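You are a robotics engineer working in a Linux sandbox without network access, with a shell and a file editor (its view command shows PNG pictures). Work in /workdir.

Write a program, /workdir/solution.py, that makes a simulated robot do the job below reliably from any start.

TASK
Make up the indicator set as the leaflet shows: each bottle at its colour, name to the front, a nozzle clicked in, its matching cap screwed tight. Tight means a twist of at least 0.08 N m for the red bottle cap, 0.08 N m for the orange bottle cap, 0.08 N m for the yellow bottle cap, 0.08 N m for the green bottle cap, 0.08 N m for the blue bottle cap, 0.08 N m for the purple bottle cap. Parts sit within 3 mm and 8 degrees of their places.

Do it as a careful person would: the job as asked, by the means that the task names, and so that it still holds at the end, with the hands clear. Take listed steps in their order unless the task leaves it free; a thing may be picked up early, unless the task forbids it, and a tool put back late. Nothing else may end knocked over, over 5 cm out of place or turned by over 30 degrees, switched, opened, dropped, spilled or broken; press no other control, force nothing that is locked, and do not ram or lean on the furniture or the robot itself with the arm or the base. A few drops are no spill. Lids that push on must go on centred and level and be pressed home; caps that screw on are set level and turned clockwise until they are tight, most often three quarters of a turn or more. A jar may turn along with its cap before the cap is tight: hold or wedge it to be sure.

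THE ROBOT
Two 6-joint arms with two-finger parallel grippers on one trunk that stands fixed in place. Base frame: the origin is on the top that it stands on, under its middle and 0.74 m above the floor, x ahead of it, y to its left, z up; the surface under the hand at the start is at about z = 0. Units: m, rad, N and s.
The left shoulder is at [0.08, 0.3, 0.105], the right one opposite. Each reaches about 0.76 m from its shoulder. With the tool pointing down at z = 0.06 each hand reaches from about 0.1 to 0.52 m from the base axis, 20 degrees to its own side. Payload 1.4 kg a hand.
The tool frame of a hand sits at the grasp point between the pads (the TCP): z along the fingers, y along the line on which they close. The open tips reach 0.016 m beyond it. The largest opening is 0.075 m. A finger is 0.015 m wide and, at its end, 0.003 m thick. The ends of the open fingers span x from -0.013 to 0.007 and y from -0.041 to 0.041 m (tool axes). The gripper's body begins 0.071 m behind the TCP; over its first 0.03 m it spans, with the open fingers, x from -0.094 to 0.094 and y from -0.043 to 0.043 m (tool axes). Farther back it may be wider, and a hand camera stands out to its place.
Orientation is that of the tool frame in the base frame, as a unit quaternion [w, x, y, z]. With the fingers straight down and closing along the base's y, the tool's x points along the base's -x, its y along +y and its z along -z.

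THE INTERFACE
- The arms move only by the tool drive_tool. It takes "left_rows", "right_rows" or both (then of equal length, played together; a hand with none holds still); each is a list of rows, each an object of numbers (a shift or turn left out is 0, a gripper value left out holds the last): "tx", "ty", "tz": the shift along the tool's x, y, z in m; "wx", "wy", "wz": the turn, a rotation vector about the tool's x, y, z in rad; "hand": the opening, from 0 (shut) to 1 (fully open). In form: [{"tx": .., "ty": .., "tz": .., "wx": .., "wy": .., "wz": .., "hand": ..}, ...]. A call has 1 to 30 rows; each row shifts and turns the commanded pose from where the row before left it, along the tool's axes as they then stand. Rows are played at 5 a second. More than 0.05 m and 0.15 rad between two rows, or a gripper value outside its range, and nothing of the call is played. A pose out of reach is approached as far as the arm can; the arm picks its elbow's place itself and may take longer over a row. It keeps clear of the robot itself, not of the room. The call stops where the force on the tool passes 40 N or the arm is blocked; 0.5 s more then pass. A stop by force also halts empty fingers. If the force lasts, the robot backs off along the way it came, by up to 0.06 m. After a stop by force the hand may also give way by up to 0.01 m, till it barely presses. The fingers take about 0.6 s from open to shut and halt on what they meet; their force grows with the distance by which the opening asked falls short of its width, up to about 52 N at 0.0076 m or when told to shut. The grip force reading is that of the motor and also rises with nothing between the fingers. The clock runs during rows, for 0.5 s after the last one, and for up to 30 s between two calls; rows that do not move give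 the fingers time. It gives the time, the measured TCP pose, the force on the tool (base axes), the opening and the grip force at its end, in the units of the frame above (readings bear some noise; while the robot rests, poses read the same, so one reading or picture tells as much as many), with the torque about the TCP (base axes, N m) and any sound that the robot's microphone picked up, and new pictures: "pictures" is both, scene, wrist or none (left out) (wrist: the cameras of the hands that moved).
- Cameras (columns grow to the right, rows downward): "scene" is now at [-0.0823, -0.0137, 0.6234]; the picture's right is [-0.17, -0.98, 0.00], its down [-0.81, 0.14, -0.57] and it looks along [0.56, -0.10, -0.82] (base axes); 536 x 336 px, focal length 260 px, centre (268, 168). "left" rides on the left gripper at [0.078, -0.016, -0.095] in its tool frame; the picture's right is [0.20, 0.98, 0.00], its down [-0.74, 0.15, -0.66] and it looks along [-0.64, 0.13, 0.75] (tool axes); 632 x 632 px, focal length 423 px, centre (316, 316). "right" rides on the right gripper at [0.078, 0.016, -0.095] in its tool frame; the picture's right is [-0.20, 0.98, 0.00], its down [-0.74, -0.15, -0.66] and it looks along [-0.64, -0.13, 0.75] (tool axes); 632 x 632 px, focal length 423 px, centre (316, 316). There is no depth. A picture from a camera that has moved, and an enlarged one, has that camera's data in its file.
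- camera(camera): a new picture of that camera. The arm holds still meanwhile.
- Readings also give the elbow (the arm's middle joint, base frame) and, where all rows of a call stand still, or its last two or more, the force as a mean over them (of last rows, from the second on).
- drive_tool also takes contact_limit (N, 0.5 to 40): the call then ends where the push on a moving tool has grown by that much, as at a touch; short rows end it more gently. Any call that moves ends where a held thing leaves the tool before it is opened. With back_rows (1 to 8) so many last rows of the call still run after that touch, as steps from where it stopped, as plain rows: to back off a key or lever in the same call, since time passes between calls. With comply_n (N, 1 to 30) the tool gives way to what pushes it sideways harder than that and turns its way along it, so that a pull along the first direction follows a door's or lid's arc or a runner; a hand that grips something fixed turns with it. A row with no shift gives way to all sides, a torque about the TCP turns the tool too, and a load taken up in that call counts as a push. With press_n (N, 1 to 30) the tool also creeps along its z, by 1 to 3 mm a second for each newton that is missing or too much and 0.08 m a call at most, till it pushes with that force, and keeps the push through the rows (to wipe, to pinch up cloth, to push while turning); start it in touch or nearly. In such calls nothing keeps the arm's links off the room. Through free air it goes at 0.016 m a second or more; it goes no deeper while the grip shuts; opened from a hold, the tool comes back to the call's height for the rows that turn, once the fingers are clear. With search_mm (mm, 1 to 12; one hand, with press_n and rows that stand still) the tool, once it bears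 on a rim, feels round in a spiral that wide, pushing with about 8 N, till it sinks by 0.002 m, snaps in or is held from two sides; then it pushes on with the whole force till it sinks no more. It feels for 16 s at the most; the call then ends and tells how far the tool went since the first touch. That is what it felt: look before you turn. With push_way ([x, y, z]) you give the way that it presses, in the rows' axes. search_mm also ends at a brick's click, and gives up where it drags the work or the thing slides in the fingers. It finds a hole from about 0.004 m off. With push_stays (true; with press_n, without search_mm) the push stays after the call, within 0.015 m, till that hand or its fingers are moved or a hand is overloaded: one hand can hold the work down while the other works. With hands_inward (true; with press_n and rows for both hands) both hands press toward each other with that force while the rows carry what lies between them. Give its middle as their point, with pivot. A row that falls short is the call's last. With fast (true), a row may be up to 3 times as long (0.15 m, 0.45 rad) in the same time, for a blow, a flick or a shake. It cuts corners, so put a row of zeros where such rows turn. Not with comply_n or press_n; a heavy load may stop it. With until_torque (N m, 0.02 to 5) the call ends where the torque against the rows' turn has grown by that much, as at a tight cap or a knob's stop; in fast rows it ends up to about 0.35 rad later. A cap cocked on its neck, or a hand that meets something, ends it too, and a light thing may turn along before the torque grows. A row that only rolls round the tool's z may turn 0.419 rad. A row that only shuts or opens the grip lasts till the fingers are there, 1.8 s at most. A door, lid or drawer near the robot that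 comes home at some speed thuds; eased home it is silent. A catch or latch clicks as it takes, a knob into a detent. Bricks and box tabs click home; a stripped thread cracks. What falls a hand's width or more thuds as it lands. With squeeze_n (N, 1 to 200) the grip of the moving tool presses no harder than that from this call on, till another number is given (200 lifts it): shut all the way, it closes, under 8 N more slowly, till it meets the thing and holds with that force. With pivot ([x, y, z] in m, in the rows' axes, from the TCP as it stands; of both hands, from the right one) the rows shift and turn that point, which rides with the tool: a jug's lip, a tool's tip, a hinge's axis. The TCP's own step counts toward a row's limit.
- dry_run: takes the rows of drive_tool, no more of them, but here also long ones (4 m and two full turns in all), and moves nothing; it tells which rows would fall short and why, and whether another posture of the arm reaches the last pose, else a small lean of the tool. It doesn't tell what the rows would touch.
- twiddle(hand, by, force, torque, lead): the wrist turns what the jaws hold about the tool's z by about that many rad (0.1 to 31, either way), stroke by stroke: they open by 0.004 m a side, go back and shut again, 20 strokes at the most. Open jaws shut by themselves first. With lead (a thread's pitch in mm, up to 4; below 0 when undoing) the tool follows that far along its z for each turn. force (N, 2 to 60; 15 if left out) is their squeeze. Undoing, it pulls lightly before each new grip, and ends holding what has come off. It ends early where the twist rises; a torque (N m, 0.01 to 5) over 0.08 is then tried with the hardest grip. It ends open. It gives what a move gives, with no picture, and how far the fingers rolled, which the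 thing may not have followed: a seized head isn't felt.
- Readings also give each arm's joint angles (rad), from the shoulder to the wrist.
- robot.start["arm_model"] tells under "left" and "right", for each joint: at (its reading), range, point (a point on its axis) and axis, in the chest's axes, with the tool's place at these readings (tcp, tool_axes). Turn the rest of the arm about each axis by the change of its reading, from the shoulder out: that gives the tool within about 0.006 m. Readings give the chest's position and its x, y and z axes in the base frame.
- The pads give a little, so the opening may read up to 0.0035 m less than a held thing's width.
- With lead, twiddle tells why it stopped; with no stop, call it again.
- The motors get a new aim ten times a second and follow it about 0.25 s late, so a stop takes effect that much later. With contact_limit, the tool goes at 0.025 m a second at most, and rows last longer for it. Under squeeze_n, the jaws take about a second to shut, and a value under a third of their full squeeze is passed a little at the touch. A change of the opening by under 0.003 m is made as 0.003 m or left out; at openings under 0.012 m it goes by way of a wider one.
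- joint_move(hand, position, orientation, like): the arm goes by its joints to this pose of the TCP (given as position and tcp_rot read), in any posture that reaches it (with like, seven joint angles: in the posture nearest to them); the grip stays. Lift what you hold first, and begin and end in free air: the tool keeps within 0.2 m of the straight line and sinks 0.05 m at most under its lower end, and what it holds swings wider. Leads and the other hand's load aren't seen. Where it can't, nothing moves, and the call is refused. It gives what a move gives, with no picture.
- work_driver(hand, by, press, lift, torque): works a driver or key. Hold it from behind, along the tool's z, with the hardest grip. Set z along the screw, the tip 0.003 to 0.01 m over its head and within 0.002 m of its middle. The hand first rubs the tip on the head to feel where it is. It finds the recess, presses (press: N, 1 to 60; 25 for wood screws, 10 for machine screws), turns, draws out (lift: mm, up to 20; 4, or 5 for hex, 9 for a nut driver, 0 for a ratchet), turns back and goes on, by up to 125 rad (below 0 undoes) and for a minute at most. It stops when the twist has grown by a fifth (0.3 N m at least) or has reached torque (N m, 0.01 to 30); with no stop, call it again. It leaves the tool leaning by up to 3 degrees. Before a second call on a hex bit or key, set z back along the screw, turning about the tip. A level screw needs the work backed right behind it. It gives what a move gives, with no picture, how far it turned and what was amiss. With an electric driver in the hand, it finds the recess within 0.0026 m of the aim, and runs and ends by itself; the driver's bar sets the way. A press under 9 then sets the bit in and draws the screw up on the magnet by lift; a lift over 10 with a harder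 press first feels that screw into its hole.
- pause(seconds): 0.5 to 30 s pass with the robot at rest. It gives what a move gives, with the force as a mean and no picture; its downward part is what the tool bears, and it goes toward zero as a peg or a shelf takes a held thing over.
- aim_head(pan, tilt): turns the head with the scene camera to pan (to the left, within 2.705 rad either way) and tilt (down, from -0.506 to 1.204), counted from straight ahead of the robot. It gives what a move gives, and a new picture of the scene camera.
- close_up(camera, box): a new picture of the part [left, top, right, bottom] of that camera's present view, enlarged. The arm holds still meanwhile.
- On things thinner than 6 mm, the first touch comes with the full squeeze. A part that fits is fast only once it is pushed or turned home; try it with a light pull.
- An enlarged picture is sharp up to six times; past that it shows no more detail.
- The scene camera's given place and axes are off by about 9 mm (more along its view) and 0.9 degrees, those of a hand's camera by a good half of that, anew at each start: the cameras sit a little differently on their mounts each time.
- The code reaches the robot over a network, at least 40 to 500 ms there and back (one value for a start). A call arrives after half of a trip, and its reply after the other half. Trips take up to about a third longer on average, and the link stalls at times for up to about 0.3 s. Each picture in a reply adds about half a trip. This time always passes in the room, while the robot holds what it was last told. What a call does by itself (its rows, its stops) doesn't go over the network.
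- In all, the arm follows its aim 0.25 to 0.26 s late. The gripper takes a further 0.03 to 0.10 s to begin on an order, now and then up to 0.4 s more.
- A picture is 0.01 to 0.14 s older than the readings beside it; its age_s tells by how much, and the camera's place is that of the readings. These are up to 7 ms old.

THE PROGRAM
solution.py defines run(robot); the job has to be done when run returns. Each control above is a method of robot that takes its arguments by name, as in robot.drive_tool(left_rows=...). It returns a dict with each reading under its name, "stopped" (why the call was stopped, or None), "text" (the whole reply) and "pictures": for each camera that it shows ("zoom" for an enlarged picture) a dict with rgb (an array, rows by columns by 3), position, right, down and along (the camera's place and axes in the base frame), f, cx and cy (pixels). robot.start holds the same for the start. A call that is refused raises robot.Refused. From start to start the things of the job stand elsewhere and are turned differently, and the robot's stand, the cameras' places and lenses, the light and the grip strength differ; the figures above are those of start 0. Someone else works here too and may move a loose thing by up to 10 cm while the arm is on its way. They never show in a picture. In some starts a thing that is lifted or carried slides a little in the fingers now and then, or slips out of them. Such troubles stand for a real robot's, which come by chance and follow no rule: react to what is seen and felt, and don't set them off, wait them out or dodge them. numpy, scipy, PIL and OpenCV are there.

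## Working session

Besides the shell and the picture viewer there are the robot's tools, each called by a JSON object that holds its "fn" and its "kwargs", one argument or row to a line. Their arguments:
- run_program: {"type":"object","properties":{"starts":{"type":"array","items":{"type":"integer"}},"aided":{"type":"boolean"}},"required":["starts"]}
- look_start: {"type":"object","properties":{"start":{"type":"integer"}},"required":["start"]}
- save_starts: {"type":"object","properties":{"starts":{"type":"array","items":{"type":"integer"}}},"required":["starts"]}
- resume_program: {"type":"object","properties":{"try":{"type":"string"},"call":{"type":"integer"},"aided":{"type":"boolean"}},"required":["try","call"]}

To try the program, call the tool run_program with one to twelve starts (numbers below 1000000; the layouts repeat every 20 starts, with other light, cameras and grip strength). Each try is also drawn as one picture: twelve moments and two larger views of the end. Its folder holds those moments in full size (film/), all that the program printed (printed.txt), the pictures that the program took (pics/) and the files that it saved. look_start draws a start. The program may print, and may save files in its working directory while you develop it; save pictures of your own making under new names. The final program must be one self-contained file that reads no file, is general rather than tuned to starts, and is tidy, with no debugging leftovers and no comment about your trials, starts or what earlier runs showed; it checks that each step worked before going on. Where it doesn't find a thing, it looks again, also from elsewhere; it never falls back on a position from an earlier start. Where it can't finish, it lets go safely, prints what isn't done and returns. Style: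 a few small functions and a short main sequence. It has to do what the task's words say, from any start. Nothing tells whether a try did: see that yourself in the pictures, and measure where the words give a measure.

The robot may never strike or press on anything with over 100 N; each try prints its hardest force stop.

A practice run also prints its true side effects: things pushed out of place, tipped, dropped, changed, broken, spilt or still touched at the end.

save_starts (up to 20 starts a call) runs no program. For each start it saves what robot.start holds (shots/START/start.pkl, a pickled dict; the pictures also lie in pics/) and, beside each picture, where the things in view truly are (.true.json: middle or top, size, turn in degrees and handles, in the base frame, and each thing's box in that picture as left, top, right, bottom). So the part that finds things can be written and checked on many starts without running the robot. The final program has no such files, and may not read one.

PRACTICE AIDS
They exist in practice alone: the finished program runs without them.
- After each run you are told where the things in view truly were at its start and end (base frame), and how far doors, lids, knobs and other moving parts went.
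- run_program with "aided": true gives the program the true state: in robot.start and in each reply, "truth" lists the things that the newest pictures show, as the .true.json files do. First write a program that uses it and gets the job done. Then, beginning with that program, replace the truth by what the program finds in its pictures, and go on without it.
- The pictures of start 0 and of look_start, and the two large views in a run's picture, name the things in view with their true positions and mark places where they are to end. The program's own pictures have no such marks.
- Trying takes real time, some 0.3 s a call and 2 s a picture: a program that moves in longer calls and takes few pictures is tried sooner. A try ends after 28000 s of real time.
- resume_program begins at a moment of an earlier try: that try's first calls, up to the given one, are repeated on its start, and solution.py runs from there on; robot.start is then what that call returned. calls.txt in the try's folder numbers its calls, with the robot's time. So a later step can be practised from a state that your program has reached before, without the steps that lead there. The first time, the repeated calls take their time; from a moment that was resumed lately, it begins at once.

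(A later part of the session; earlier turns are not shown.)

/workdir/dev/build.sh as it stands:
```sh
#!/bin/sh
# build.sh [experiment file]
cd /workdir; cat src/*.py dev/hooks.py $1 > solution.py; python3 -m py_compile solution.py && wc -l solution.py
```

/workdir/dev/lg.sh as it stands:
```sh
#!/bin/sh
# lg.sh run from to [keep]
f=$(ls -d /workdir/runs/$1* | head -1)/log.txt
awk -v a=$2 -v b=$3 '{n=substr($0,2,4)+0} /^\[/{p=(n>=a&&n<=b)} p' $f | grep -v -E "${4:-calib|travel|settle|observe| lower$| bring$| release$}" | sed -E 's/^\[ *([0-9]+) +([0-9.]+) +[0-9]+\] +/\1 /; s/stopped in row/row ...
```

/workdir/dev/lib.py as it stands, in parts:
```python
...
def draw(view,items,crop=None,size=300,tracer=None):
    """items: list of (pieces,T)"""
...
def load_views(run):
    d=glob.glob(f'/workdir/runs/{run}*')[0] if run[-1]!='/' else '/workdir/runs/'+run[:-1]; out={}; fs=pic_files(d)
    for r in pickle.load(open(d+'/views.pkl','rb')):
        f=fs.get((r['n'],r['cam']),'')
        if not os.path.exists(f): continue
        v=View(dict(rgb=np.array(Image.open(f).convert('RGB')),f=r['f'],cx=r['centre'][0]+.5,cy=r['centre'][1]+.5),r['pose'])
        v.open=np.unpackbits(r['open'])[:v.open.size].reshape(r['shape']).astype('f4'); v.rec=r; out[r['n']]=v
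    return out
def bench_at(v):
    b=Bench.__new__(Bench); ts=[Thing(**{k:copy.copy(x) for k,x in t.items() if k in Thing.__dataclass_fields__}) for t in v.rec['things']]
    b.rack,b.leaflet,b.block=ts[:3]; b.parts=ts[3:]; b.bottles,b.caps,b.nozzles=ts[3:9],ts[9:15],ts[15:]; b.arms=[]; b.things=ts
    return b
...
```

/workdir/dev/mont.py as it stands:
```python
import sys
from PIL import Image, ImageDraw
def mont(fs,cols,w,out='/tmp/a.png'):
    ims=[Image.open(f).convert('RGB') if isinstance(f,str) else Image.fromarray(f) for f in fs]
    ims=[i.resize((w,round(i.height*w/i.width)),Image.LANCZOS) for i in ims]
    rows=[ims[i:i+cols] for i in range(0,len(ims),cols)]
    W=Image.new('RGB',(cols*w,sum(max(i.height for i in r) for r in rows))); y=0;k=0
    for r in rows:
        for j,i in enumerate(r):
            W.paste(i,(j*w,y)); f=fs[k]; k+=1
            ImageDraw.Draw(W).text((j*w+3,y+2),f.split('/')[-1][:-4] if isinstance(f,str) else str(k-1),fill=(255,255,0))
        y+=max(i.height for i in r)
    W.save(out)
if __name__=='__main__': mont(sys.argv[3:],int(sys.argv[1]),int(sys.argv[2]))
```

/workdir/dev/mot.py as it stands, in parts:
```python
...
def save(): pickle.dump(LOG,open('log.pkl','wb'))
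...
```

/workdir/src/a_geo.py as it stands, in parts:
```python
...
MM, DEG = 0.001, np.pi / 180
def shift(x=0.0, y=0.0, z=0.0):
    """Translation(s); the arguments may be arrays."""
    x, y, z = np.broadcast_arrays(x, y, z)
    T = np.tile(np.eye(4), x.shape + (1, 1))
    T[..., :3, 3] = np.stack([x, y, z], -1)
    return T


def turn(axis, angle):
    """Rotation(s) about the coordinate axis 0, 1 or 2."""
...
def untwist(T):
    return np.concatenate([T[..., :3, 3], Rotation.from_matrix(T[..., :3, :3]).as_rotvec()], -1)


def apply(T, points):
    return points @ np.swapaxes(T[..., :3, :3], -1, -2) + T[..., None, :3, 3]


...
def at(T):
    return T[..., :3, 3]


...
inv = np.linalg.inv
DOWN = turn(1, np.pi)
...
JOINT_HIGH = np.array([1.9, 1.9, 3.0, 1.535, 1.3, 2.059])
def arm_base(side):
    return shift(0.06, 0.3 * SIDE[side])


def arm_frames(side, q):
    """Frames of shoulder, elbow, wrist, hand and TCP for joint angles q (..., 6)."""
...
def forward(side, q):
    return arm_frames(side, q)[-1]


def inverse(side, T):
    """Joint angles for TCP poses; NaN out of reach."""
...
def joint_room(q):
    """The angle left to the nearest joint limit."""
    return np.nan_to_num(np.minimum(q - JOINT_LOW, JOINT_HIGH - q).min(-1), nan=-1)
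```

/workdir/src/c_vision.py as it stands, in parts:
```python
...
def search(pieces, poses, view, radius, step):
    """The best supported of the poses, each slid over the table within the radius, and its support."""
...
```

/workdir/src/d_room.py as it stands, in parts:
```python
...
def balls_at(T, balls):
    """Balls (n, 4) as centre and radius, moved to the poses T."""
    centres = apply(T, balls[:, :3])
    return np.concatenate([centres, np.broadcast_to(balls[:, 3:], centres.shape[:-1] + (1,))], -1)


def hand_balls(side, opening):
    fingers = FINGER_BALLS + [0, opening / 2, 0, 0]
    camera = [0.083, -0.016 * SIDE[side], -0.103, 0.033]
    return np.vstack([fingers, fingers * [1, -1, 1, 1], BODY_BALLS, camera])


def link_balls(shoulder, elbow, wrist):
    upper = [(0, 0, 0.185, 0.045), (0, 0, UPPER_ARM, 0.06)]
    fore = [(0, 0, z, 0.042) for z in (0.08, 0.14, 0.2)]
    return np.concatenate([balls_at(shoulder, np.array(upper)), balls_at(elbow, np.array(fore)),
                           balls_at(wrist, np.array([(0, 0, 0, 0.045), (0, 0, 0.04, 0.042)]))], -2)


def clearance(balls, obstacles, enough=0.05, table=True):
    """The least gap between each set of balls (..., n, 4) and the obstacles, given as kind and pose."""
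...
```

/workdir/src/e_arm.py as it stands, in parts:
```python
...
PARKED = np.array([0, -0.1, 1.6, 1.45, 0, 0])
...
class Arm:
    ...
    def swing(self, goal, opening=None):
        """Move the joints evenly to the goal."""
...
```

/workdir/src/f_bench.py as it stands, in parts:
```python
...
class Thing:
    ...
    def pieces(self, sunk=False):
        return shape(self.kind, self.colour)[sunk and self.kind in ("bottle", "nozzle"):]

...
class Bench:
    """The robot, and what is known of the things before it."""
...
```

```bash
cd /workdir && dev/lg.sh 018_start21 297 436 | grep -v -E "rise .*shown 1.00" | head -120
```

```text
297 SNAP fit_nozzle4
297 fit_nozzle 5
297 set_in nozzle
297 plan nozzle (428.2,-233.4,7.5 h136 l90.0) [0. 0. 0. 0.] right cost 3.88 (414.2,-220.1,18.8 h136 l150.0) spot None cpu 0.3
297 pick nozzle
302 right {'cl': 8} tool (411.9,-222.1,24.1 h135 l149.8) w29.8 F [0.2, -0.3, 1.0] g 0.1 
306 right {'squeeze_n': 35} tool (412.4,-221.1,17.8 h135 l150.0) w13.8 F [-0.2, 0.0, 1.1] g 31.9 
308 right {} tool (371.7,-235.9,113.1 h104 l159.8) w0.0 F [2.1, -0.1, 1.2] g 0.0 stop: row 7 the held thing left the tool; the commanded  {}
308 FAIL bring the nozzle has slipped out of the fingers
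308 FAIL set_in the nozzle has slipped out of the fingers
308 FAIL fit_nozzle the nozzle has slipped out of the fingers
308 recover
310 check_set
312 fit_nozzle 5
327 set_in nozzle
327 plan nozzle (414.7,-256.5,7.5 h-43 l90.0) [0. 0. 0. 0.] right cost 5.46 (424.0,-265.3,20.5 h137 l180.0) spot (167.8,-253.4,7.5 h120 l90.0) cpu 0.3
327 pick nozzle
332 right {'cl': 8} tool (424.0,-263.8,21.9 h136 l180.0) w29.8 F [0.5, 0.0, 0.4] g 0.1 
334 right {'squeeze_n': 35} tool (423.6,-262.3,19.1 h136 l179.8) w13.6 F [-0.3, -0.2, -0.1] g 32.6 
335 put_down
338 hold [-0.7  0.1  0.   0.   1.3 -0.1] foot [-0.3 0.3 0.2 | -1.1 -0.7 0.1] score 1.00 shown 0.40
339 right {'cl': 5} tool (160.7,-245.2,29.0 h-60 l179.1) w13.6 F [-0.1, 0.5, -0.4] g 32.3 
340 right {'cl': 5} tool (161.6,-244.5,22.4 h-59 l178.9) w13.6 F [0.2, 0.3, 2.1] g 32.3 stop: row 6 TOUCH {}
342 plan nozzle (167.2,-254.3,7.5 h120 l90.0) [0. 0. 0. 0.] right cost 3.13 (157.6,-237.6,18.8 h-60 l150.0) spot None cpu 0.3
342 pick nozzle
346 right {'cl': 8} tool (157.3,-236.1,55.7 h-60 l150.0) w29.6 F [0.6, 1.1, 0.4] g 0.0 
346 FAIL pick the fingers have met something on their way to the nozzle
346 FAIL set_in the fingers have met something on their way to the nozzle
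346 FAIL fit_nozzle the fingers have met something on their way to the nozzle
346 recover
346 check_set
348 fit_nozzle 5
348 set_in nozzle
348 plan nozzle (167.5,-252.1,7.5 h121 l90.0) [0. 0. 0. 0.] right cost 3.43 (157.6,-235.5,18.8 h-59 l150.0) spot None cpu 0.2
348 pick nozzle
352 right {'cl': 8} tool (157.5,-234.7,56.7 h-59 l149.9) w29.6 F [-0.9, 0.0, 1.5] g 0.1 
352 FAIL pick the fingers have met something on their way to the nozzle
352 FAIL set_in the fingers have met something on their way to the nozzle
352 FAIL fit_nozzle the fingers have met something on their way to the nozzle
352 recover
352 check_set
354 fit_nozzle 5
354 set_in nozzle
354 plan nozzle (167.5,-252.1,7.5 h121 l90.0) [0. 0. 0. 0.] right cost 3.63 (157.7,-235.4,18.8 h-59 l150.0) spot None cpu 0.2
354 pick nozzle
357 right {'cl': 8} tool (157.6,-234.9,55.5 h-60 l150.2) w29.6 F [-1.1, -0.5, 0.7] g 0.0 
357 FAIL pick the fingers have met something on their way to the nozzle
357 FAIL set_in the fingers have met something on their way to the nozzle
357 FAIL fit_nozzle the fingers have met something on their way to the nozzle
357 recover
357 check_set
359 fit_nozzle 5
359 set_in nozzle
359 plan nozzle (167.5,-251.6,7.5 h121 l90.0) [0. 0. 0. 0.] right cost 3.89 (157.6,-235.0,18.8 h-59 l150.0) spot None cpu 0.4
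359 pick nozzle
363 right {'cl': 8} tool (157.6,-236.0,55.8 h-59 l150.2) w29.6 F [-0.3, -0.1, 0.6] g 0.0 
363 FAIL pick the fingers have met something on their way to the nozzle
363 FAIL set_in the fingers have met something on their way to the nozzle
363 FAIL fit_nozzle the fingers have met something on their way to the nozzle
363 recover
363 check_set
365 screw_cap 0
365 set_in red cap
365 plan red cap (245.9,-416.3,0.0 h-0 l0.0) [0. 0. 0. 0.] right cost 1.92 (243.2,-414.8,21.5 h150 l160.0) spot None cpu 0.0
365 pick red cap
369 right {'cl': 8} tool (242.2,-419.8,24.8 h150 l159.7) w40.6 F [0.1, 0.2, 0.6] g 0.0 
371 right {'squeeze_n': 30} tool (241.6,-420.2,21.0 h149 l159.5) w24.2 F [0.0, -0.4, 1.4] g 30.4 
375 hold [-0.6 -0.1 -0.5  0.1  0.4 -0. ] foot [0.3 0.1 0.7 | -0.4 0.1 0.0] score 0.57 shown 0.47
378 right {'cl': 5} tool (284.4,86.5,109.3 h-121 l159.2) w24.2 F [1.7, 1.9, 0.1] g 30.4 
382 right {'cl': 5} tool (284.9,86.7,102.5 h-121 l159.2) w24.2 F [-0.2, -0.2, -0.7] g 30.0 stop: row 5 TOUCH {}
383 right {'search_mm': 4, 'press_n': 5} tool (286.1,86.7,95.5 h-122 l158.1) w24.0 F [0.2, 0.2, 8.1] g 30.2 stop:  {'went': [-0.0003, 0.0002, 0.0]}
386 take_hold red cap
391 left {'cl': 8} tool (286.7,86.1,97.1 h-114 l179.9) w40.6 F [0.7, 0.0, 0.4] g 0.1 
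395 left {'squeeze_n': 30} tool (286.8,88.7,91.1 h-113 l179.8) w24.0 F [-1.0, 1.2, -0.4] g 30.7 
396 left {'until_torque': 0.2, 'press_n': 3} tool (287.2,89.2,90.2 h22 l179.7) w23.8 F [0.2, -0.3, 4.1] g 31.8 
396 stroke 31 (np.int64(30), False) [0.5 1.2 -2.8 | -0.3 -0.2 0.5]
400 left {'squeeze_n': 30} tool (287.1,88.9,93.1 h-115 l179.9) w23.8 F [0.2, -0.1, 0.2] g 31.4 
401 left {'until_torque': 0.2, 'press_n': 3} tool (286.8,89.4,92.3 h22 l179.6) w23.7 F [-1.3, -0.2, 4.4] g 30.5 
401 stroke 31 (np.int64(30), False) [0.1 1.4 -0.7 | -0.4 -0.2 0.9]
408 left {'squeeze_n': 30} tool (286.8,88.5,93.3 h-113 l179.8) w24.0 F [-0.3, -0.3, 1.3] g 30.7 
409 left {'until_torque': 0.2, 'press_n': 3} tool (287.1,88.8,92.4 h22 l179.5) w24.0 F [-0.2, -0.4, 5.4] g 30.7 
409 stroke 31 (np.int64(30), False) [0.4 0.8 -0.6 | -0.1 -0.5 0.3]
414 left {'squeeze_n': 30} tool (286.2,88.6,92.9 h-114 l180.0) w23.7 F [0.7, -0.2, 0.0] g 30.6 
415 left {'until_torque': 0.2, 'press_n': 3} tool (287.2,89.7,92.6 h-164 l179.0) w23.7 F [0.6, 0.3, 0.5] g 30.7 stop: row 8 the torque grew by the amount asked; the comm {}
415 stroke 31 (np.int64(7), True) [0.5 1.7 -0.4 | -0.9 0.5 2.2]
419 left {'squeeze_n': 30} tool (286.3,87.3,93.2 h-114 l180.0) w23.8 F [0.7, -0.2, 0.9] g 31.0 
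420 left {'until_torque': 0.2, 'press_n': 3} tool (286.0,86.8,93.2 h-116 l179.5) w24.2 F [0.1, 0.5, 0.0] g 31.4 stop: row 2 the torque grew by the amount asked; the comm {}
420 stroke 31 (np.int64(0), True) [-0.7 -1.3 0.2 | -0.5 0.1 -2.0]
423 SNAP screw_cap0
423 screw_cap 1
423 set_in orange cap
423 plan orange cap (443.9,-351.5,0.0 h-1 l0.0) [0. 0. 0. 0.] right cost 1.97 (442.3,-351.4,21.9 h179 l170.0) spot None cpu 0.0
423 pick orange cap
428 right {'cl': 8} tool (449.2,-352.1,24.7 h179 l169.6) w40.0 F [0.5, 0.5, -0.8] g 0.1 
433 right {'squeeze_n': 30} tool (447.0,-350.6,23.0 h178 l169.8) w23.8 F [1.2, -0.9, -0.5] g 30.8 
436 right {} tool (285.7,28.0,153.0 h-121 l169.8) w0.0 F [-1.4, -1.1, -0.6] g 29.2 stop: row 10 the held thing left the tool; the commanded {}
436 FAIL bring the orange cap has slipped out of the fingers
436 FAIL set_in the orange cap has slipped out of the fingers
436 FAIL screw_cap the orange cap has slipped out of the fingers
436 recover
```

```bash
cd /workdir && cat > dev/tx.py <<'E'
import pickle,sys,glob
st,rs=pickle.load(open(sorted(glob.glob('/workdir/runs/'+sys.argv[1]+'*'))[0]+'/replies.pkl','rb'))
for n,c,a,r in rs:
    if n in map(int,sys.argv[2:]): print(n,c,a); print('\n'.join(l for l in r['text'].split('\n') if not l.startswith(('chest','head','clock')) and 'ft_torque' not in l and 'elbow' not in l[:12] and 'mean force' not in l)); print()
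E
python3 dev/tx.py 018_start21 346 308 | grep -v ^left; dev/lg.sh 018_start21 436 706 | grep -v -E "rise .*shown 1.00|squeeze_n" | cut -c1-170 | head -130
```

```text
308 drive_tool {}
right_position: [0.3747, -0.2399, 0.1095]
right_tcp_rot: [0.079, 0.614, 0.773, 0.137]
right_ft_force: [2.1, -0.1, 1.2]
right_gripper_width: 0.0
right_grip_force: 0.0
right_joint angles: [-0.005, -0.058, 0.0, 1.997, 0.906, 1.456, 1.353]
right joints allow a turn about the tool's z of: [0.524, -3.665]
stopped in row 7 (right hand): the held thing left the tool; the commanded pose is now the measured one

346 drive_tool {'contact_limit': 8}
right_position: [0.1643, -0.2553, 0.0581]
right_tcp_rot: [0.152, 0.831, -0.483, 0.232]
right_ft_force: [0.6, 1.1, 0.4]
right_gripper_width: 0.0296
right_grip_force: 0.0
right_joint angles: [1.286, -0.178, 0.0, 2.496, 1.257, 1.944, -0.719]
right hand out of reach, approached as far as the arm can: row 6 (row 6: the arm would meet the robot's body; short by 0.004 m and 0.0 rad)
right joints allow a turn about the tool's z of: [0.349, 0.0]

436 right {} tool (285.7,28.0,153.0 h-121 l169.8) w0.0 F [-1.4, -1.1, -0.6] g 29.2 stop: row 10 the held thing left the tool; the commanded {}
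436 FAIL bring the orange cap has slipped out of the fingers
436 FAIL set_in the orange cap has slipped out of the fingers
436 FAIL screw_cap the orange cap has slipped out of the fingers
436 recover
437 screw_cap 2
437 set_in yellow cap
440 plan yellow cap (230.4,-247.0,0.0 h2 l0.0) [0. 0. 0. 0.] right cost 1.55 (229.3,-248.1,21.9 h-133 l170.0) spot None cpu 0.1
440 pick yellow cap
445 right {'cl': 8} tool (229.6,-249.6,23.7 h-134 l170.1) w41.0 F [0.6, -0.3, 0.4] g 0.0 
451 hold [-0.6 -0.1 -0.5  0.2  0.1 -0. ] foot [0.5 0.2 0.6 | -0.2 -0.1 0.0] score 1.00 shown 0.47
452 right {'cl': 5} tool (283.1,-28.8,107.4 h-136 l170.7) w24.0 F [1.0, 0.2, 0.3] g 30.8 
453 right {'cl': 5} tool (282.6,-29.5,95.7 h-136 l169.3) w24.0 F [0.8, -0.4, 0.0] g 30.5 stop: row 8 TOUCH {}
456 take_hold yellow cap
459 right {'cl': 8} tool (286.1,-29.9,95.0 h-61 l160.0) w40.0 F [0.3, 1.0, -0.2] g 0.0 
462 right {'until_torque': 0.2, 'press_n': 3} tool (280.8,-27.3,90.5 h156 l160.3) w23.7 F [-1.7, -2.1, 4.6] g 30.5 
462 stroke 20 (np.int64(19), False) [-0.7 -0.6 -2.0 | 1.1 -0.1 0.4]
468 right {'until_torque': 0.2, 'press_n': 3} tool (281.4,-26.9,91.0 h156 l160.3) w23.8 F [-1.6, -1.5, 4.5] g 30.8 
468 stroke 20 (np.int64(19), False) [-0.1 -0.2 -1.5 | 1.3 -0.2 0.6]
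474 right {'until_torque': 0.2, 'press_n': 3} tool (282.2,-28.1,90.3 h156 l160.3) w24.2 F [-0.7, -0.6, 6.6] g 30.9 
474 stroke 20 (np.int64(19), False) [0.7 -1.4 -2.1 | 1.4 -0.2 0.3]
480 right {'until_torque': 0.2, 'press_n': 3} tool (281.3,-27.2,91.1 h156 l160.4) w23.8 F [-0.2, -0.6, 5.5] g 30.2 
480 stroke 20 (np.int64(19), False) [-0.2 -0.5 -1.4 | 1.1 -0.0 0.5]
486 right {'until_torque': 0.2, 'press_n': 3} tool (281.8,-27.0,91.0 h157 l160.2) w23.7 F [-0.4, -0.9, 4.1] g 31.0 
486 stroke 20 (np.int64(19), False) [0.3 -0.3 -1.4 | 1.2 -0.3 1.1]
493 right {'until_torque': 0.2, 'press_n': 3} tool (285.2,-31.7,94.5 h-76 l159.2) w23.8 F [-0.6, 0.1, 0.9] g 30.1 stop: row 3 the torque grew by the amount asked; the com
493 stroke 20 (np.int64(2), True) [0.2 -0.7 2.0 | 0.9 -0.6 -0.2]
497 right {'until_torque': 0.2, 'press_n': 3} tool (285.7,-30.1,92.7 h-64 l159.8) w23.7 F [-1.2, -0.9, 0.1] g 29.8 stop: row 3 the torque grew by the amount asked; the co
497 stroke 20 (np.int64(0), True) [-0.1 0.6 0.3 | 0.3 -0.3 -3.2]
500 SNAP screw_cap2
500 screw_cap 3
500 set_in green cap
500 plan green cap (363.9,-455.2,0.0 h-1 l0.0) [0. 0. 0. 0.] right cost 1.46 (363.9,-455.2,22.0 h149 l180.0) spot None cpu 0.1
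500 pick green cap
505 right {'cl': 8} tool (362.6,-458.0,23.3 h149 l179.9) w39.7 F [-0.5, 0.2, -0.1] g 0.2 
510 hold [ 0.1 -0.   0.2  0.2 -2.  -0. ] foot [0.6 -0.3 -0.2 | -0.8 -1.8 -0.0] score 0.95 shown 0.47
512 right {'cl': 5} tool (283.0,-85.8,111.7 h164 l178.2) w24.0 F [-0.2, 0.8, 0.5] g 30.3 
514 right {'cl': 5} tool (282.6,-86.3,104.8 h164 l177.9) w24.0 F [-0.3, -1.0, 0.0] g 30.1 stop: row 5 TOUCH {}
515 right {'search_mm': 4, 'press_n': 5} tool (282.8,-85.8,98.4 h164 l177.7) w24.0 F [-0.4, 0.5, -0.7] g 29.9 stop: row 2 it sank and bears again, or is held from two {'w
518 take_hold green cap
521 right {'cl': 8} tool (284.8,-85.6,96.4 h-61 l169.8) w40.0 F [0.7, -0.4, 0.5] g 0.1 
525 right {'until_torque': 0.2, 'press_n': 3} tool (281.0,-84.2,91.1 h142 l170.1) w23.8 F [0.3, -0.3, 3.3] g 31.0 
525 stroke 22 (np.int64(21), False) [-0.9 0.8 -1.8 | 0.3 -0.1 1.0]
531 right {'until_torque': 0.2, 'press_n': 3} tool (279.4,-83.7,93.2 h143 l169.5) w24.2 F [-0.3, -1.1, 2.7] g 30.4 
531 stroke 22 (np.int64(21), False) [-2.5 1.3 0.4 | 0.1 -0.6 1.5]
538 right {'until_torque': 0.2, 'press_n': 3} tool (280.2,-84.2,92.8 h142 l169.9) w24.0 F [0.7, -0.5, 4.6] g 30.2 
538 stroke 22 (np.int64(21), False) [-1.7 0.8 -0.1 | 0.2 -0.3 1.1]
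546 right {'until_torque': 0.2, 'press_n': 3} tool (280.0,-84.6,92.8 h142 l169.8) w23.7 F [-0.4, 0.2, 4.6] g 30.4 
546 stroke 22 (np.int64(21), False) [-1.9 0.4 -0.1 | 0.1 -0.3 1.0]
556 right {'until_torque': 0.2, 'press_n': 3} tool (281.2,-85.6,92.9 h-157 l169.4) w23.7 F [-1.3, -1.0, -0.3] g 30.3 stop: row 14 the torque grew by the amount asked; the
556 stroke 22 (np.int64(13), True) [-0.5 0.9 0.0 | 0.3 -0.5 1.6]
561 right {'until_torque': 0.2, 'press_n': 3} tool (283.2,-85.9,92.0 h-69 l170.0) w23.7 F [0.8, -0.1, 1.0] g 29.2 stop: row 3 the torque grew by the amount asked; the com
561 stroke 22 (np.int64(1), True) [-0.5 1.5 -0.8 | 0.1 -0.1 -0.1]
564 SNAP screw_cap3
564 screw_cap 4
564 set_in blue cap
564 plan blue cap (311.3,-362.6,0.0 h-1 l0.0) [0. 0. 0. 0.] right cost 1.01 (311.3,-362.6,22.0 h164 l180.0) spot None cpu 0.1
564 pick blue cap
568 right {'cl': 8} tool (312.9,-364.1,24.2 h164 l179.9) w39.7 F [-1.2, -0.3, -0.4] g 0.0 
579 hold [ 0.1 -0.   0.   0.3 -0.8  0. ] foot [0.3 -0.1 -0.0 | -0.1 -0.8 -0.0] score 1.00 shown 0.51
581 right {'cl': 5} tool (281.3,-142.6,112.4 h-166 l179.3) w23.7 F [1.2, 2.1, 0.5] g 30.3 
583 right {'cl': 5} tool (282.6,-142.8,99.7 h-166 l179.4) w23.7 F [0.3, 0.3, 0.3] g 30.3 stop: row 7 TOUCH {}
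586 take_hold blue cap
589 right {'cl': 8} tool (282.7,-144.5,96.2 h-61 l169.9) w39.7 F [-0.2, -0.2, -0.2] g 0.0 
593 right {'until_torque': 0.2, 'press_n': 3} tool (280.3,-142.2,89.5 h127 l169.5) w24.0 F [-0.9, -1.7, 4.9] g 30.3 
593 stroke 24 (np.int64(23), False) [-0.7 0.4 -3.3 | -0.2 -0.5 1.0]
599 right {'until_torque': 0.2, 'press_n': 3} tool (279.9,-142.0,91.9 h127 l169.9) w23.8 F [-0.1, -0.5, 4.8] g 30.6 
599 stroke 24 (np.int64(23), False) [-1.0 0.7 -1.0 | 0.3 -0.5 0.7]
605 right {'until_torque': 0.2, 'press_n': 3} tool (279.8,-141.8,92.6 h127 l169.9) w23.7 F [-0.8, -0.7, 2.2] g 30.3 
605 stroke 24 (np.int64(23), False) [-1.2 0.9 -0.3 | 0.3 -0.5 0.9]
611 right {'until_torque': 0.2, 'press_n': 3} tool (279.4,-142.3,93.2 h127 l169.7) w24.0 F [0.6, -0.9, 3.6] g 29.9 
611 stroke 24 (np.int64(23), False) [-1.5 0.3 0.4 | 0.0 -0.5 0.8]
620 right {'until_torque': 0.2, 'press_n': 3} tool (281.6,-145.2,93.3 h-98 l169.7) w23.8 F [0.0, -0.8, -0.9] g 30.5 stop: row 6 the torque grew by the amount asked; the c
620 stroke 24 (np.int64(5), True) [-0.1 0.3 0.4 | 0.2 -0.5 0.7]
626 right {'until_torque': 0.2, 'press_n': 3} tool (282.3,-144.1,92.2 h-64 l169.8) w23.8 F [0.5, 0.4, 0.7] g 29.6 stop: row 3 the torque grew by the amount asked; the com
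626 stroke 24 (np.int64(0), True) [-0.3 1.2 -0.7 | 0.2 0.2 -3.0]
629 SNAP screw_cap4
629 check_set
631 screw_cap 1
631 set_in orange cap
631 plan orange cap (354.0,123.9,12.5 h77 l90.0) [0. 0. 0. 0.] left cost inf (356.2,133.6,21.0 h-103 l160.0) spot None cpu 0.4
631 draw_clear orange cap
635 left {'cl': 8} tool (357.5,142.9,30.8 h134 l179.5) w52.2 F [1.0, -0.6, 0.7] g 0.1 
638 left {'cl': 8} tool (347.7,174.6,26.8 h133 l179.3) w42.2 F [0.0, -1.4, 1.4] g 30.5 
642 plan orange cap (345.3,154.5,12.5 h76 l90.0) [0. 0. 0. 0.] left cost 3.84 (349.4,171.5,20.3 h-104 l150.0) spot None cpu 0.3
642 pick orange cap
646 left {'cl': 8} tool (349.7,171.1,20.3 h-103 l149.8) w41.3 F [0.0, -1.0, -0.1] g 0.1 
651 hold [ 0.6 -0.1  0.5  0.   0.1 -0. ] foot [0.1 -0.1 -0.8 | 0.0 0.1 0.0] score 0.37 shown 0.42
652 left {'cl': 5} tool (278.6,31.3,106.8 h164 l119.2) w23.7 F [0.9, 0.1, 0.0] g 30.5 
659 left {'cl': 5} tool (278.7,31.9,93.7 h164 l119.8) w23.7 F [-0.7, 0.0, 0.0] g 30.2 stop: row 6 TOUCH {}
662 take_hold orange cap
666 left {'cl': 8} tool (285.3,29.6,91.8 h-143 l170.2) w39.7 F [0.2, -0.4, -0.9] g 0.1 
671 left {'until_torque': 0.2, 'press_n': 3} tool (286.5,31.7,91.5 h37 l169.6) w23.8 F [-1.3, 1.0, 4.0] g 30.8 
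671 stroke 25 (np.int64(24), False) [-0.2 0.7 -1.3 | -1.1 -0.3 0.4]
676 left {'until_torque': 0.2, 'press_n': 3} tool (287.2,32.0,90.4 h37 l169.1) w23.8 F [0.4, -1.0, 4.8] g 30.8 
676 stroke 25 (np.int64(24), False) [0.5 1.1 -2.5 | -1.3 0.1 0.9]
682 left {'until_torque': 0.2, 'press_n': 3} tool (285.6,31.0,91.9 h37 l169.2) w23.8 F [-1.0, 1.7, 1.9] g 30.8 
682 stroke 25 (np.int64(24), False) [-1.1 0.0 -0.9 | -1.1 0.2 0.8]
691 left {'until_torque': 0.2, 'press_n': 3} tool (286.4,31.2,91.0 h38 l169.3) w23.8 F [-0.5, -0.8, 2.6] g 30.8 
691 stroke 25 (np.int64(24), False) [-0.4 0.2 -1.8 | -1.0 0.1 1.5]
699 left {'until_torque': 0.2, 'press_n': 3} tool (284.2,29.2,93.2 h-152 l170.2) w24.2 F [-0.1, -0.1, 0.8] g 29.8 stop: row 3 the torque grew by the amount asked; the com
699 stroke 25 (np.int64(1), True) [0.1 -0.0 0.3 | -0.3 0.1 -0.7]
703 left {'until_torque': 0.2, 'press_n': 3} tool (283.8,29.3,92.8 h-149 l170.1) w24.0 F [-0.4, 0.4, -0.2] g 31.0 stop: row 3 the torque grew by the amount asked; the com
703 stroke 25 (np.int64(1), True) [-0.4 0.1 -0.1 | -0.1 0.1 2.1]
706 SNAP screw_cap1
706 check_set
```

```bash
cd /workdir && dev/lg.sh 018_start25 302 328 NOTHING | grep -E "calib|settle|travel|hold"; python3 - <<'E'
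exec(open('/workdir/dev/lib.py').read())
vs=load_views('018_start25/')
ims=[]
for n in (305,316,324):
    v=vs[n]; b=bench_at(v)
    items=[(t.pieces(),t.pose) for t in [b.things[v.rec['load']]]+b.bottles[3:]+[b.rack] if t.pose is not None]
    ims.append(draw(v,items))
mont(ims[:2],2,632)
E
```

```text
304 travel right 2 [ 76.  17. 125.  84.  66. -45.] [-0.5 -1.2 2.7 | 0.8 -0.5 0.2] cpu 0.2
305 hold [-0.6  0.2  0.1  0.1  1.4  0.2] foot [0.3 -0.3 -0.4 | -0.5 -1.4 0.0] score 0.94 shown 0.50
306 settle 1 [-0.6 -1.7 0.0 | 0.2 -1.8 0.2] -> [0.1 0.4 -0.3 | -0.9 -0.5 0.5]
311 settle 4 [-0.5 0.6 3.9 | 0.2 0.1 -0.1] -> [-0.5 -0.5 -0.3 | -0.4 0.1 0.2]
315 travel right 1 [ 76.  16. 125.  83.  65. -48.] [0.6 -1.4 -0.1 | 0.8 0.3 -0.3] cpu 0.0
316 hold [-0.1  0.   0.   0.   0.2  0.1] foot [0.1 -0.0 -0.1 | 0.0 -0.2 0.0] score 0.94 shown 0.50
316 settle 0 [0.2 -1.2 0.0 | 0.8 0.0 -0.3] -> [0.2 -1.2 0.0 | 0.8 0.0 -0.3]
319 settle 2 [0.5 0.1 4.3 | 0.3 -0.0 -0.3] -> [-0.3 -0.1 0.1 | -0.1 0.1 0.2]
323 travel right 1 [ 76.  16. 125.  82.  65. -48.] [-0.6 -0.1 0.4 | 0.1 0.0 -0.0] cpu 0.0
324 hold [-0.  -0.   0.   0.   0.1  0.1] foot [0.1 -0.0 -0.0 | 0.0 -0.2 0.0] score 0.94 shown 0.50
324 settle 0 [-0.9 0.3 0.0 | 0.2 -0.1 0.1] -> [-0.9 0.3 0.0 | 0.2 -0.1 0.1]
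326 settle 1 [0.1 0.6 4.4 | 0.3 -0.0 0.1] -> [-0.2 -0.1 0.4 | -0.2 -0.1 -0.1]
```

View /tmp/a.png

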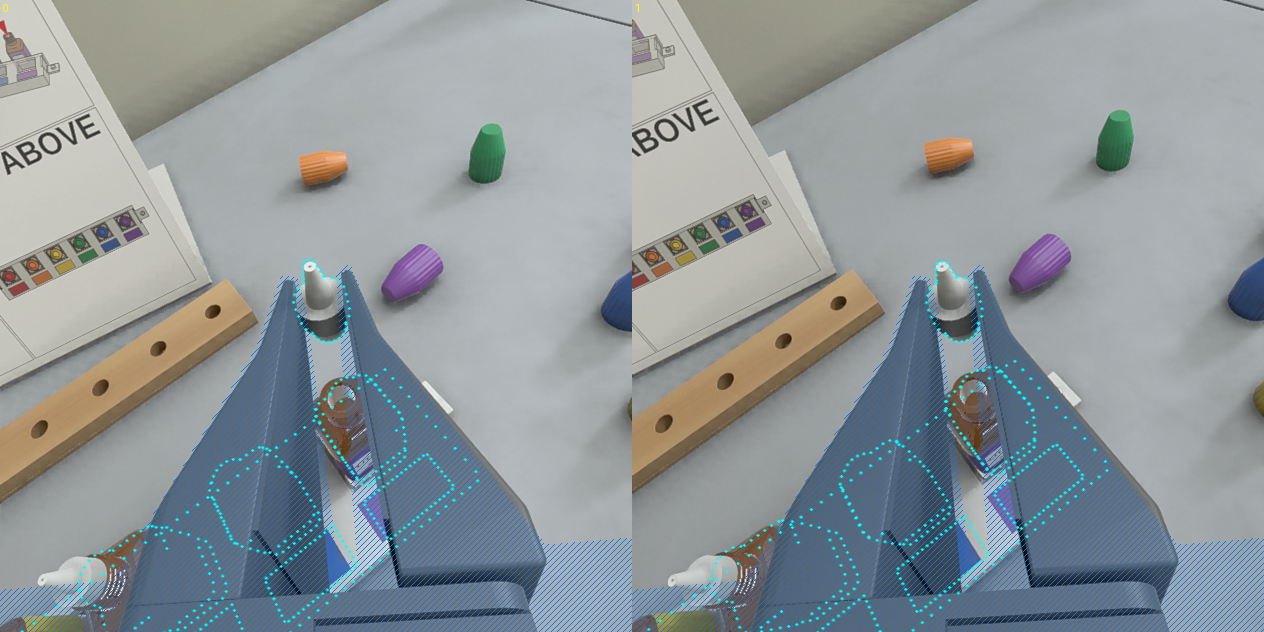

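```bash
cd /workdir && cat > dev/exp11.py <<'E'

def experiment(robot):
    bench = Bench(robot)
    for arm in bench.arms:
        arm.swing(np.minimum(arm.q + [0, -0.1, 0, 0.1, 0, 0], JOINT_HIGH - 0.05)); arm.swing(PARKED, 0.04)
    arm = bench.arms[1]; out = []
    rng = np.random.default_rng(1)
    while len(out) < 900:
        T = shift(rng.uniform(0.02, 0.28), rng.uniform(-0.55, 0.05), rng.uniform(0.015, 0.14)) @ turn(2, rng.uniform(-np.pi, np.pi)) @ turn(1, rng.uniform(-60, 60) * DEG) @ DOWN
        q = inverse('right', T)
        if joint_room(q) < 0.05: continue
        poses = np.concatenate([[arm.reading], forward('right', np.linspace(arm.q, q, 25)[1:])])
        rows = [dict(zip(("tx", "ty", "tz", "wx", "wy", "wz"), s)) for s in untwist(inv(poses[:-1]) @ poses[1:]).round(6).tolist()]
        r = robot.dry_run(right_rows=rows)
        out.append((arm.q, q, r['text'], {k: v for k, v in r.items() if k != 'text'}))
    _pk.dump(out, open('dry.pkl', 'wb'))
E
sh dev/build.sh dev/exp11.py
```

```text
1680 solution.py
```

{"fn": "run_program", "kwargs": {
  "starts": [21],
  "aided": true
}}

```text
start 21: the program ran to its end; ended at 46 s after 904 calls; force stops 0; side effects: none; picture: runs/019_start21/film.png
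truly, at the start (base frame, m): red dropper bottle middle [0.52, 0.228, 0.038], turned -146.0 degrees; orange dropper bottle middle [0.287, 0.195, 0.038], turned -122.0 degrees; yellow dropper bottle middle [0.375, 0.367, 0.038], turned 67.0 degrees; green dropper bottle middle [0.276, 0.354, 0.038], turned -95.0 degrees; blue dropper bottle middle [0.376, 0.237, 0.038], turned -60.0 degrees; purple dropper bottle middle [0.294, 0.301, 0.038], turned -91.0 degrees; orange bottle cap middle [0.452, -0.351, 0.02], turned -98.0 degrees; yellow bottle cap middle [0.23, -0.255, 0.02], turned -106.0 degrees; green bottle cap middle [0.369, -0.459, 0.02], turned -65.0 degrees; blue bottle cap middle [0.316, -0.365, 0.02], turned -59.0 degrees; dropper nozzle middle [0.416, -0.227, 0.008], turned -43.0 degrees; purple bottle cap middle [0.276, -0.3, 0.02], turned -73.0 degrees; leaflet middle [0.569, -0.035, 0.133], turned -94.0 degrees; nozzle block middle [0.402, -0.004, 0.008], turned -87.0 degrees
truly, at the end (base frame, m): red dropper bottle middle [0.52, 0.228, 0.038], turned -146.0 degrees; orange dropper bottle middle [0.287, 0.195, 0.038], turned -122.0 degrees; yellow dropper bottle middle [0.375, 0.367, 0.038], turned 67.0 degrees; green dropper bottle middle [0.276, 0.354, 0.038], turned -95.0 degrees; blue dropper bottle middle [0.376, 0.237, 0.038], turned -60.0 degrees; purple dropper bottle middle [0.294, 0.301, 0.038], turned -91.0 degrees; red bottle cap middle [0.249, -0.424, 0.02], turned -118.0 degrees; orange bottle cap middle [0.452, -0.351, 0.02], turned -98.0 degrees; yellow bottle cap middle [0.23, -0.255, 0.02], turned -106.0 degrees; green bottle cap middle [0.369, -0.459, 0.02], turned -65.0 degrees; blue bottle cap middle [0.316, -0.365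, 0.02], turned -59.0 degrees; dropper nozzle middle [0.416, -0.227, 0.008], turned -43.0 degrees; purple bottle cap middle [0.276, -0.3, 0.02], turned -73.0 degrees; nozzle block middle [0.402, -0.004, 0.008], turned -87.0 degrees; leaflet middle [0.569, -0.035, 0.133], turned -94.0 degrees
calls 4 clock 4.0 real 162 cpu 3
```

```bash
cd /workdir && python3 - <<'E'
exec(open('/workdir/dev/lib.py').read())
import re,collections
D=pickle.load(open('runs/019_start21/dry.pkl','rb'))
c=collections.Counter(re.sub(r'[\d.,\- ]+',' ',d[2])[:200] for d in D)
for k,v in c.most_common(8): print(v,k)
bad=[d for d in D if 'body' in d[2] or 'itself' in d[2]]
print(bad[0][2]); print(bad[0][3]); print([d for d in D if 'short' not in d[2]][0][2:])
E
```

```text
705 every row is in reach
106 right hand would fall short: row (row : the arm would meet the robot's body; short by m and rad; no clear posture reaches the last pose from here)
87 right hand would fall short: row (row : the arm would meet the robot's body; short by m and rad; no clear posture reaches the last pose from here; it does with the tool turned by [ ] rad about the bas
2 right hand would fall short: row (row : the arm would meet the robot's body; short by m and rad; another posture of the arm reaches the last pose)
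right hand would fall short: row 24 (row 24: the arm would meet the robot's body; short by 0.006 m and 0.035 rad; no clear posture reaches the last pose from here; it does with the tool turned by [-0.157, 0.14, -0.157] rad about the base axes)
{'stopped': None, 'right hand would fall short': "row 24 (row 24: the arm would meet the robot's body; short by 0.006 m and 0.035 rad; no clear posture reaches the last pose from here; it does with the tool turned by [-0.157, 0.14, -0.157] rad about the base axes)", 'truth': [{'name': 'red dropper bottle', 'centre': [0.52, 0.228, 0.038], 'size': [0.032, 0.032, 0.076], 'yaw': -146.0, 'tilt': 0, 'foot_top_z': [0.0, 0.076]}, {'name': 'orange dropper bottle', 'centre': [0.287, 0.195, 0.038], 'size': [0.032, 0.032, 0.076], 'yaw': -122.0, 'tilt': 0, 'foot_top_z': [0.0, 0.076]}, {'name': 'yellow dropper bottle', 'centre': [0.375, 0.367, 0.038], 'size': [0.032, 0.032, 0.076], 'yaw': 67.0, 'tilt': 0, 'foot_top_z': [0.0, 0.076]}, {'name': 'green dropper bottle', 'centre': [0.276, 0.354, 0.038], 'size': [0.032, 0.032, 0.076], 'yaw': -95.0, 'tilt': 0, 'foot_top_z': [0.0, 0.076]}, {'name': 'blue dropper bottle', 'centre': [0.376, 0.237, 0.038], 'size': [0.032, 0.032, 0.076], 'yaw': -60.0, 'tilt': 0, 'foot_top_z': [0.0, 0.076]}, {'name': 'purple dropper bottle', 'centre': [0.294, 0.301, 0.038], 'size': [0.032, 0.032, 0.076], 'yaw': -91.0, 'tilt': 0, 'foot_top_z': [0.0, 0.076]}, {'name': 'orange bottle cap', 'centre': [0.452, -0.351, 0.02], 'size': [0.025, 0.025, 0.04], 'yaw': -98.0, 'tilt': 0, 'foot_top_z': [0.0, 0.04]}, {'name': 'yellow bottle cap', 'centre': [0.23, -0.255, 0.02], 'size': [0.025, 0.025, 0.04], 'yaw': -106.0, 'tilt': 0, 'foot_top_z': [0.0, 0.04]}, {'name': 'green bottle cap', 'centre': [0.369, -0.459, 0.02], 'size': [0.025, 0.025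, 0.04], 'yaw': -65.0, 'tilt': 0, 'foot_top_z': [0.0, 0.04]}, {'name': 'blue bottle cap', 'centre': [0.316, -0.365, 0.02], 'size': [0.025, 0.025, 0.04], 'yaw': -59.0, 'tilt': 0, 'foot_top_z': [0.0, 0.04]}, {'name': 'dropper nozzle', 'centre': [0.416, -0.227, 0.008], 'size': [0.015, 0.015, 0.031], 'yaw': -43.0, 'tilt': 90, 'foot_top_z': [0.0, 0.015]}, {'name': 'purple bottle cap', 'centre': [0.276, -0.3, 0.02], 'size': [0.025, 0.025, 0.04], 'yaw': -73.0, 'tilt': 0, 'foot_top_z': [0.0, 0.04]}, {'name': 'nozzle block', 'centre': [0.402, -0.004, 0.008], 'size': [0.27, 0.04, 0.016], 'yaw': -87.0, 'tilt': 0, 'foot_top_z': [0.0, 0.016]}, {'name': 'leaflet', 'centre': [0.569, -0.035, 0.133], 'size': [0.42, 0.193, 0.265], 'yaw': -94.0, 'tilt': 0, 'foot_top_z': [0.0, 0.265]}], 'pictures': {}}
('every row is in reach', {'stopped': None, 'every row is in reach': '', 'truth': [{'name': 'red dropper bottle', 'centre': [0.52, 0.228, 0.038], 'size': [0.032, 0.032, 0.076], 'yaw': -146.0, 'tilt': 0, 'foot_top_z': [0.0, 0.076]}, {'name': 'orange dropper bottle', 'centre': [0.287, 0.195, 0.038], 'size': [0.032, 0.032, 0.076], 'yaw': -122.0, 'tilt': 0, 'foot_top_z': [0.0, 0.076]}, {'name': 'yellow dropper bottle', 'centre': [0.375, 0.367, 0.038], 'size': [0.032, 0.032, 0.076], 'yaw': 67.0, 'tilt': 0, 'foot_top_z': [0.0, 0.076]}, {'name': 'green dropper bottle', 'centre': [0.276, 0.354, 0.038], 'size': [0.032, 0.032, 0.076], 'yaw': -95.0, 'tilt': 0, 'foot_top_z': [0.0, 0.076]}, {'name': 'blue dropper bottle', 'centre': [0.376, 0.237, 0.038], 'size': [0.032, 0.032, 0.076], 'yaw': -60.0, 'tilt': 0, 'foot_top_z': [0.0, 0.076]}, {'name': 'purple dropper bottle', 'centre': [0.294, 0.301, 0.038], 'size': [0.032, 0.032, 0.076], 'yaw': -91.0, 'tilt': 0, 'foot_top_z': [0.0, 0.076]}, {'name': 'orange bottle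 cap', 'centre': [0.452, -0.351, 0.02], 'size': [0.025, 0.025, 0.04], 'yaw': -98.0, 'tilt': 0, 'foot_top_z': [0.0, 0.04]}, {'name': 'yellow bottle cap', 'centre': [0.23, -0.255, 0.02], 'size': [0.025, 0.025, 0.04], 'yaw': -106.0, 'tilt': 0, 'foot_top_z': [0.0, 0.04]}, {'name': 'green bottle cap', 'centre': [0.369, -0.459, 0.02], 'size': [0.025, 0.025, 0.04], 'yaw': -65.0, 'tilt': 0, 'foot_top_z': [0.0, 0.04]}, {'name': 'blue bottle cap', 'centre': [0.316, -0.365, 0.02], 'size': [0.025, 0.025, 0.04], 'yaw': -59.0, 'tilt': 0, 'foot_top_z': [0.0, 0.04]}, {'name': 'dropper nozzle', 'centre': [0.416, -0.227, 0.008], 'size': [0.015, 0.015, 0.031], 'yaw': -43.0, 'tilt': 90, 'foot_top_z': [0.0, 0.015]}, {'name': 'purple bottle cap', 'centre': [0.276, -0.3, 0.02], 'size': [0.025, 0.025, 0.04], 'yaw': -73.0, 'tilt': 0, 'foot_top_z': [0.0, 0.04]}, {'name': 'nozzle block', 'centre': [0.402, -0.004, 0.008], 'size': [0.27, 0.04, 0.016], 'yaw': -87.0, 'tilt': 0, 'foot_top_z': [0.0, 0.016]}, {'name': 'leaflet', 'centre': [0.569, -0.035, 0.133], 'size': [0.42, 0.193, 0.265], 'yaw': -94.0, 'tilt': 0, 'foot_top_z': [0.0, 0.265]}], 'pictures': {}})
```

```bash
cd /workdir && cat > dev/selfc.py <<'E'
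exec(open('/workdir/dev/lib.py').read())
import re
D=pickle.load(open('runs/019_start21/dry.pkl','rb'))
ok,bad=[],[]
for q0,q,t,_ in D:
    path=np.linspace(q0,q,25)[1:]
    m=re.search(r'\(row (\d+):',t)
    if m:
        k=int(m.group(1)); bad.append(path[k-1]); ok.append(path[k-2])
    else: ok.append(q)
ok,bad=np.array(ok),np.array(bad)
def B(q):
    *links,_,tool=arm_frames('right',q)
    return np.concatenate([balls_at(tool,hand_balls('right',0.04)),link_balls(*links)],-2)
def own(q):
    sh,el,wr,hand,tool=arm_frames('right',q)
    h=balls_at(tool,hand_balls('right',0.04))
    up=balls_at(sh,np.array([(0,0,z,0.045) for z in (0,0.05,0.1,0.15,0.2)]))
    return (np.linalg.norm(h[:,:,None,:3]-up[:,None,:,:3],axis=-1)-h[:,:,None,3]-up[:,None,:,3]).min((1,2))
def gaps(q):
    b=B(q)
    return np.c_[clearance(b,[('pole',np.eye(4))],0.2,False),clearance(b[:,:-7],[('arm foot',arm_base('right'))],0.2,False),own(q)]
if __name__=='__main__':
  go,gb=gaps(ok),gaps(bad)
  print('ok min gaps percentiles',np.percentile(go,[0,1,5],axis=0)*1e3)
  im=np.full((700,1400,3),255,'u1')
  for k,(qs,col) in enumerate([(ok,(0,160,0)),(bad,(255,0,0))]):
    T=forward('right',qs)
    for j,p in enumerate([at(T@shift(-0.044,0,-0.1)),at(T@shift(0.078,0.016,-0.095))]):
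        for x,y,z in p: cv2.circle(im,(int(j*700+100-y*900),int(550-x*1500)),3,col,-1)
  for j in (0,1):
    cv2.circle(im,(j*700+100,550),5,(0,0,0),-1); cv2.circle(im,(j*700+370,460),5,(0,0,0),-1)
  Image.fromarray(im).save('/tmp/a.png')
  un=gb.min(1)>0.015
  print(len(bad),un.sum()); print((np.c_[gb[un],at(forward('right',bad[un]))]*1e3).round()[:40])
E
python3 dev/selfc.py
```

```text
ok min gaps percentiles [[-45.     -22.8285 -29.6484]
 [-42.1488 -13.004  -25.3288]
 [-29.1733   3.8371 -14.8085]]
195 8
[[  87.   26.   22.   91. -423.   63.]
 [ 100.   26.   17.  222. -397.   52.]
 [ 102.   35.   22.   42. -435.   38.]
 [  42.   28.   18.  111. -182.   46.]
 [  25.   55.   42.   27. -136.   15.]
 [ 164.   29.   18.  193. -368.   37.]
 [  86.   48.   35.   75. -161.   46.]
 [  75.   28.   17.   51. -438.   38.]]
```

```bash
cd /workdir && cat > dev/selfc2.py <<'E'
__name__='x'
exec(open('/workdir/dev/selfc.py').read())
from scipy.optimize import minimize
def seg(p,a,b):
    d=b-a; t=np.clip(((p-a[:,None])*d[:,None]).sum(-1)/(d*d).sum(-1)[:,None],0,1); return np.linalg.norm(p-a[:,None]-t[...,None]*d[:,None],axis=-1)
pts=np.array([(0,0,0),(-25,0,-45),(-80,0,-86),(-44,0,-120),(-44,0,-180),(78,16,-95),(0,0,-86),(40,8,-110)])*MM
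names='tip root rear motor wrist cam front rod'.split()
def F(q):
    sh,el,wr,hand,tool=arm_frames('right',q); p=apply(tool,pts); n=len(q)
    b=np.tile(at(arm_base('right')),(n,1))
    return np.c_[seg(p,b,b+[0,0,0.06]),seg(p,at(sh),at(el))]
fo,fb=F(ok),F(bad)
lo=fo.min(0); print('min ok'); 
for k in range(16): print(['foot','upper'][k//8],names[k%8],(np.percentile(fo[:,k],[0,0.5,2])*1e3).round(),'bad below',(fb[:,k]<lo[k]).sum(),(fb[:,k]<lo[k]+0.01).sum(),(fb[:,k]<lo[k]+0.02).sum())
for m in (0,0.005,0.01,0.015,0.02,0.03): print(m,(fb<lo+m).any(1).mean(),(fo<lo+m).any(1).mean())
un=~(fb<lo+0.01).any(1)
print(((fb-lo)[un]*1e3).round().astype(int)[:25])
E
python3 dev/selfc2.py
```

```text
min ok
foot tip [ 87.  91. 102.] bad below 7 19 51
foot root [106. 121. 129.] bad below 1 6 34
foot rear [102. 124. 139.] bad below 1 3 7
foot motor [102. 133. 156.] bad below 1 3 4
foot wrist [121. 153. 183.] bad below 2 2 3
foot cam [ 90.  98. 110.] bad below 2 7 26
foot front [103. 125. 139.] bad below 1 1 2
foot rod [ 97. 121. 131.] bad below 0 1 3
upper tip [60. 70. 78.] bad below 4 15 26
upper root [86. 92. 96.] bad below 10 39 61
upper rear [ 91. 104. 112.] bad below 3 13 21
upper motor [ 82. 104. 119.] bad below 1 2 6
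upper wrist [ 85. 120. 138.] bad below 1 1 2
upper cam [47. 51. 54.] bad below 13 42 68
upper front [77. 93. 98.] bad below 0 4 24
upper rod [66. 77. 87.] bad below 0 7 34
0 0.1794871794871795 0.0
0.005 0.3384615384615385 0.027777777777777776
0.01 0.49743589743589745 0.07666666666666666
0.015 0.6256410256410256 0.12222222222222222
0.02 0.6871794871794872 0.17333333333333334
0.03 0.7333333333333333 0.23444444444444446
[[170 143 168 146 136 140 128 129 181 139 142 130 124 169 128 137]
 [184 196 258 245 260 157 197 185 181 170 206 182 173 121 156 131]
 [109  99 155 122 120  13  75  44 124  96 133 103 105  26  68  38]
 [242 256 324 302 311 193 248 227 227 206 237 199 176 131 177 142]
 [218 211 249 241 247 227 214 223 226 195 193 188 176 242 194 210]
 [205 172 172 177 175 208 180 193 217 174 163 163 154 198 173 173]
 [213 200 249 209 193 103 169 131 228 199 230 193 168 124 170 134]
 [ 45  19  43  51  73  75  36  60  69  23  32  35  61  65  29  40]
 [180 171 200 204 216 185 182 188 186 159 184 166 163 122 146 124]
 [161 179 249 234 251 132 178 165 170 164 210 180 172  95 145 114]
 [102  97 156 127 130  13  77  48 109  86 128 103 109  14  64  35]
 [ 40  43 102  94 117  60  50  61  55  35  77  71  94  68  36  49]
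 [ 52  33  75  61  74  23  29  26  75  31  49  39  58  54  24  28]
 [ 23  18  70  66  90  59  28  50  46  13  45  43  71  75  16  43]
 [270 228 211 219 207 274 236 252 272 220 195 194 176 242 215 214]
 [ 35  24  73  61  79  17  23  23  60  21  48  38  63  39  14  18]
 [ 17  37 104 106 138  72  58  77  10  13  70  72 102  56  30  42]
 [148 143 181 183 200 187 157 178 156 135 145 148 152 204 146 172]
 [102  48  25  30  28 128  52  87 125  59  28  23  24 138  53  85]
 [244 220 229 235 237 282 232 259 249 208 203 194 180 242 201 209]
 [ 51  48  93  95 116  61  60  66  88  67 105  96 111  46  65  50]
 [ 27  26  85  74  95  12  28  27  41  14  55  47  73  27  11  16]
 [ 28  19  63  67  93  81  36  66  49  12  37  42  72  97  24  60]
 [212 231 301 284 299 184 229 215 205 189 225 190 171 119 163 130]
 [101 100 146 142 159  99 108 109 126 109 144 131 138  84 105  88]]
```

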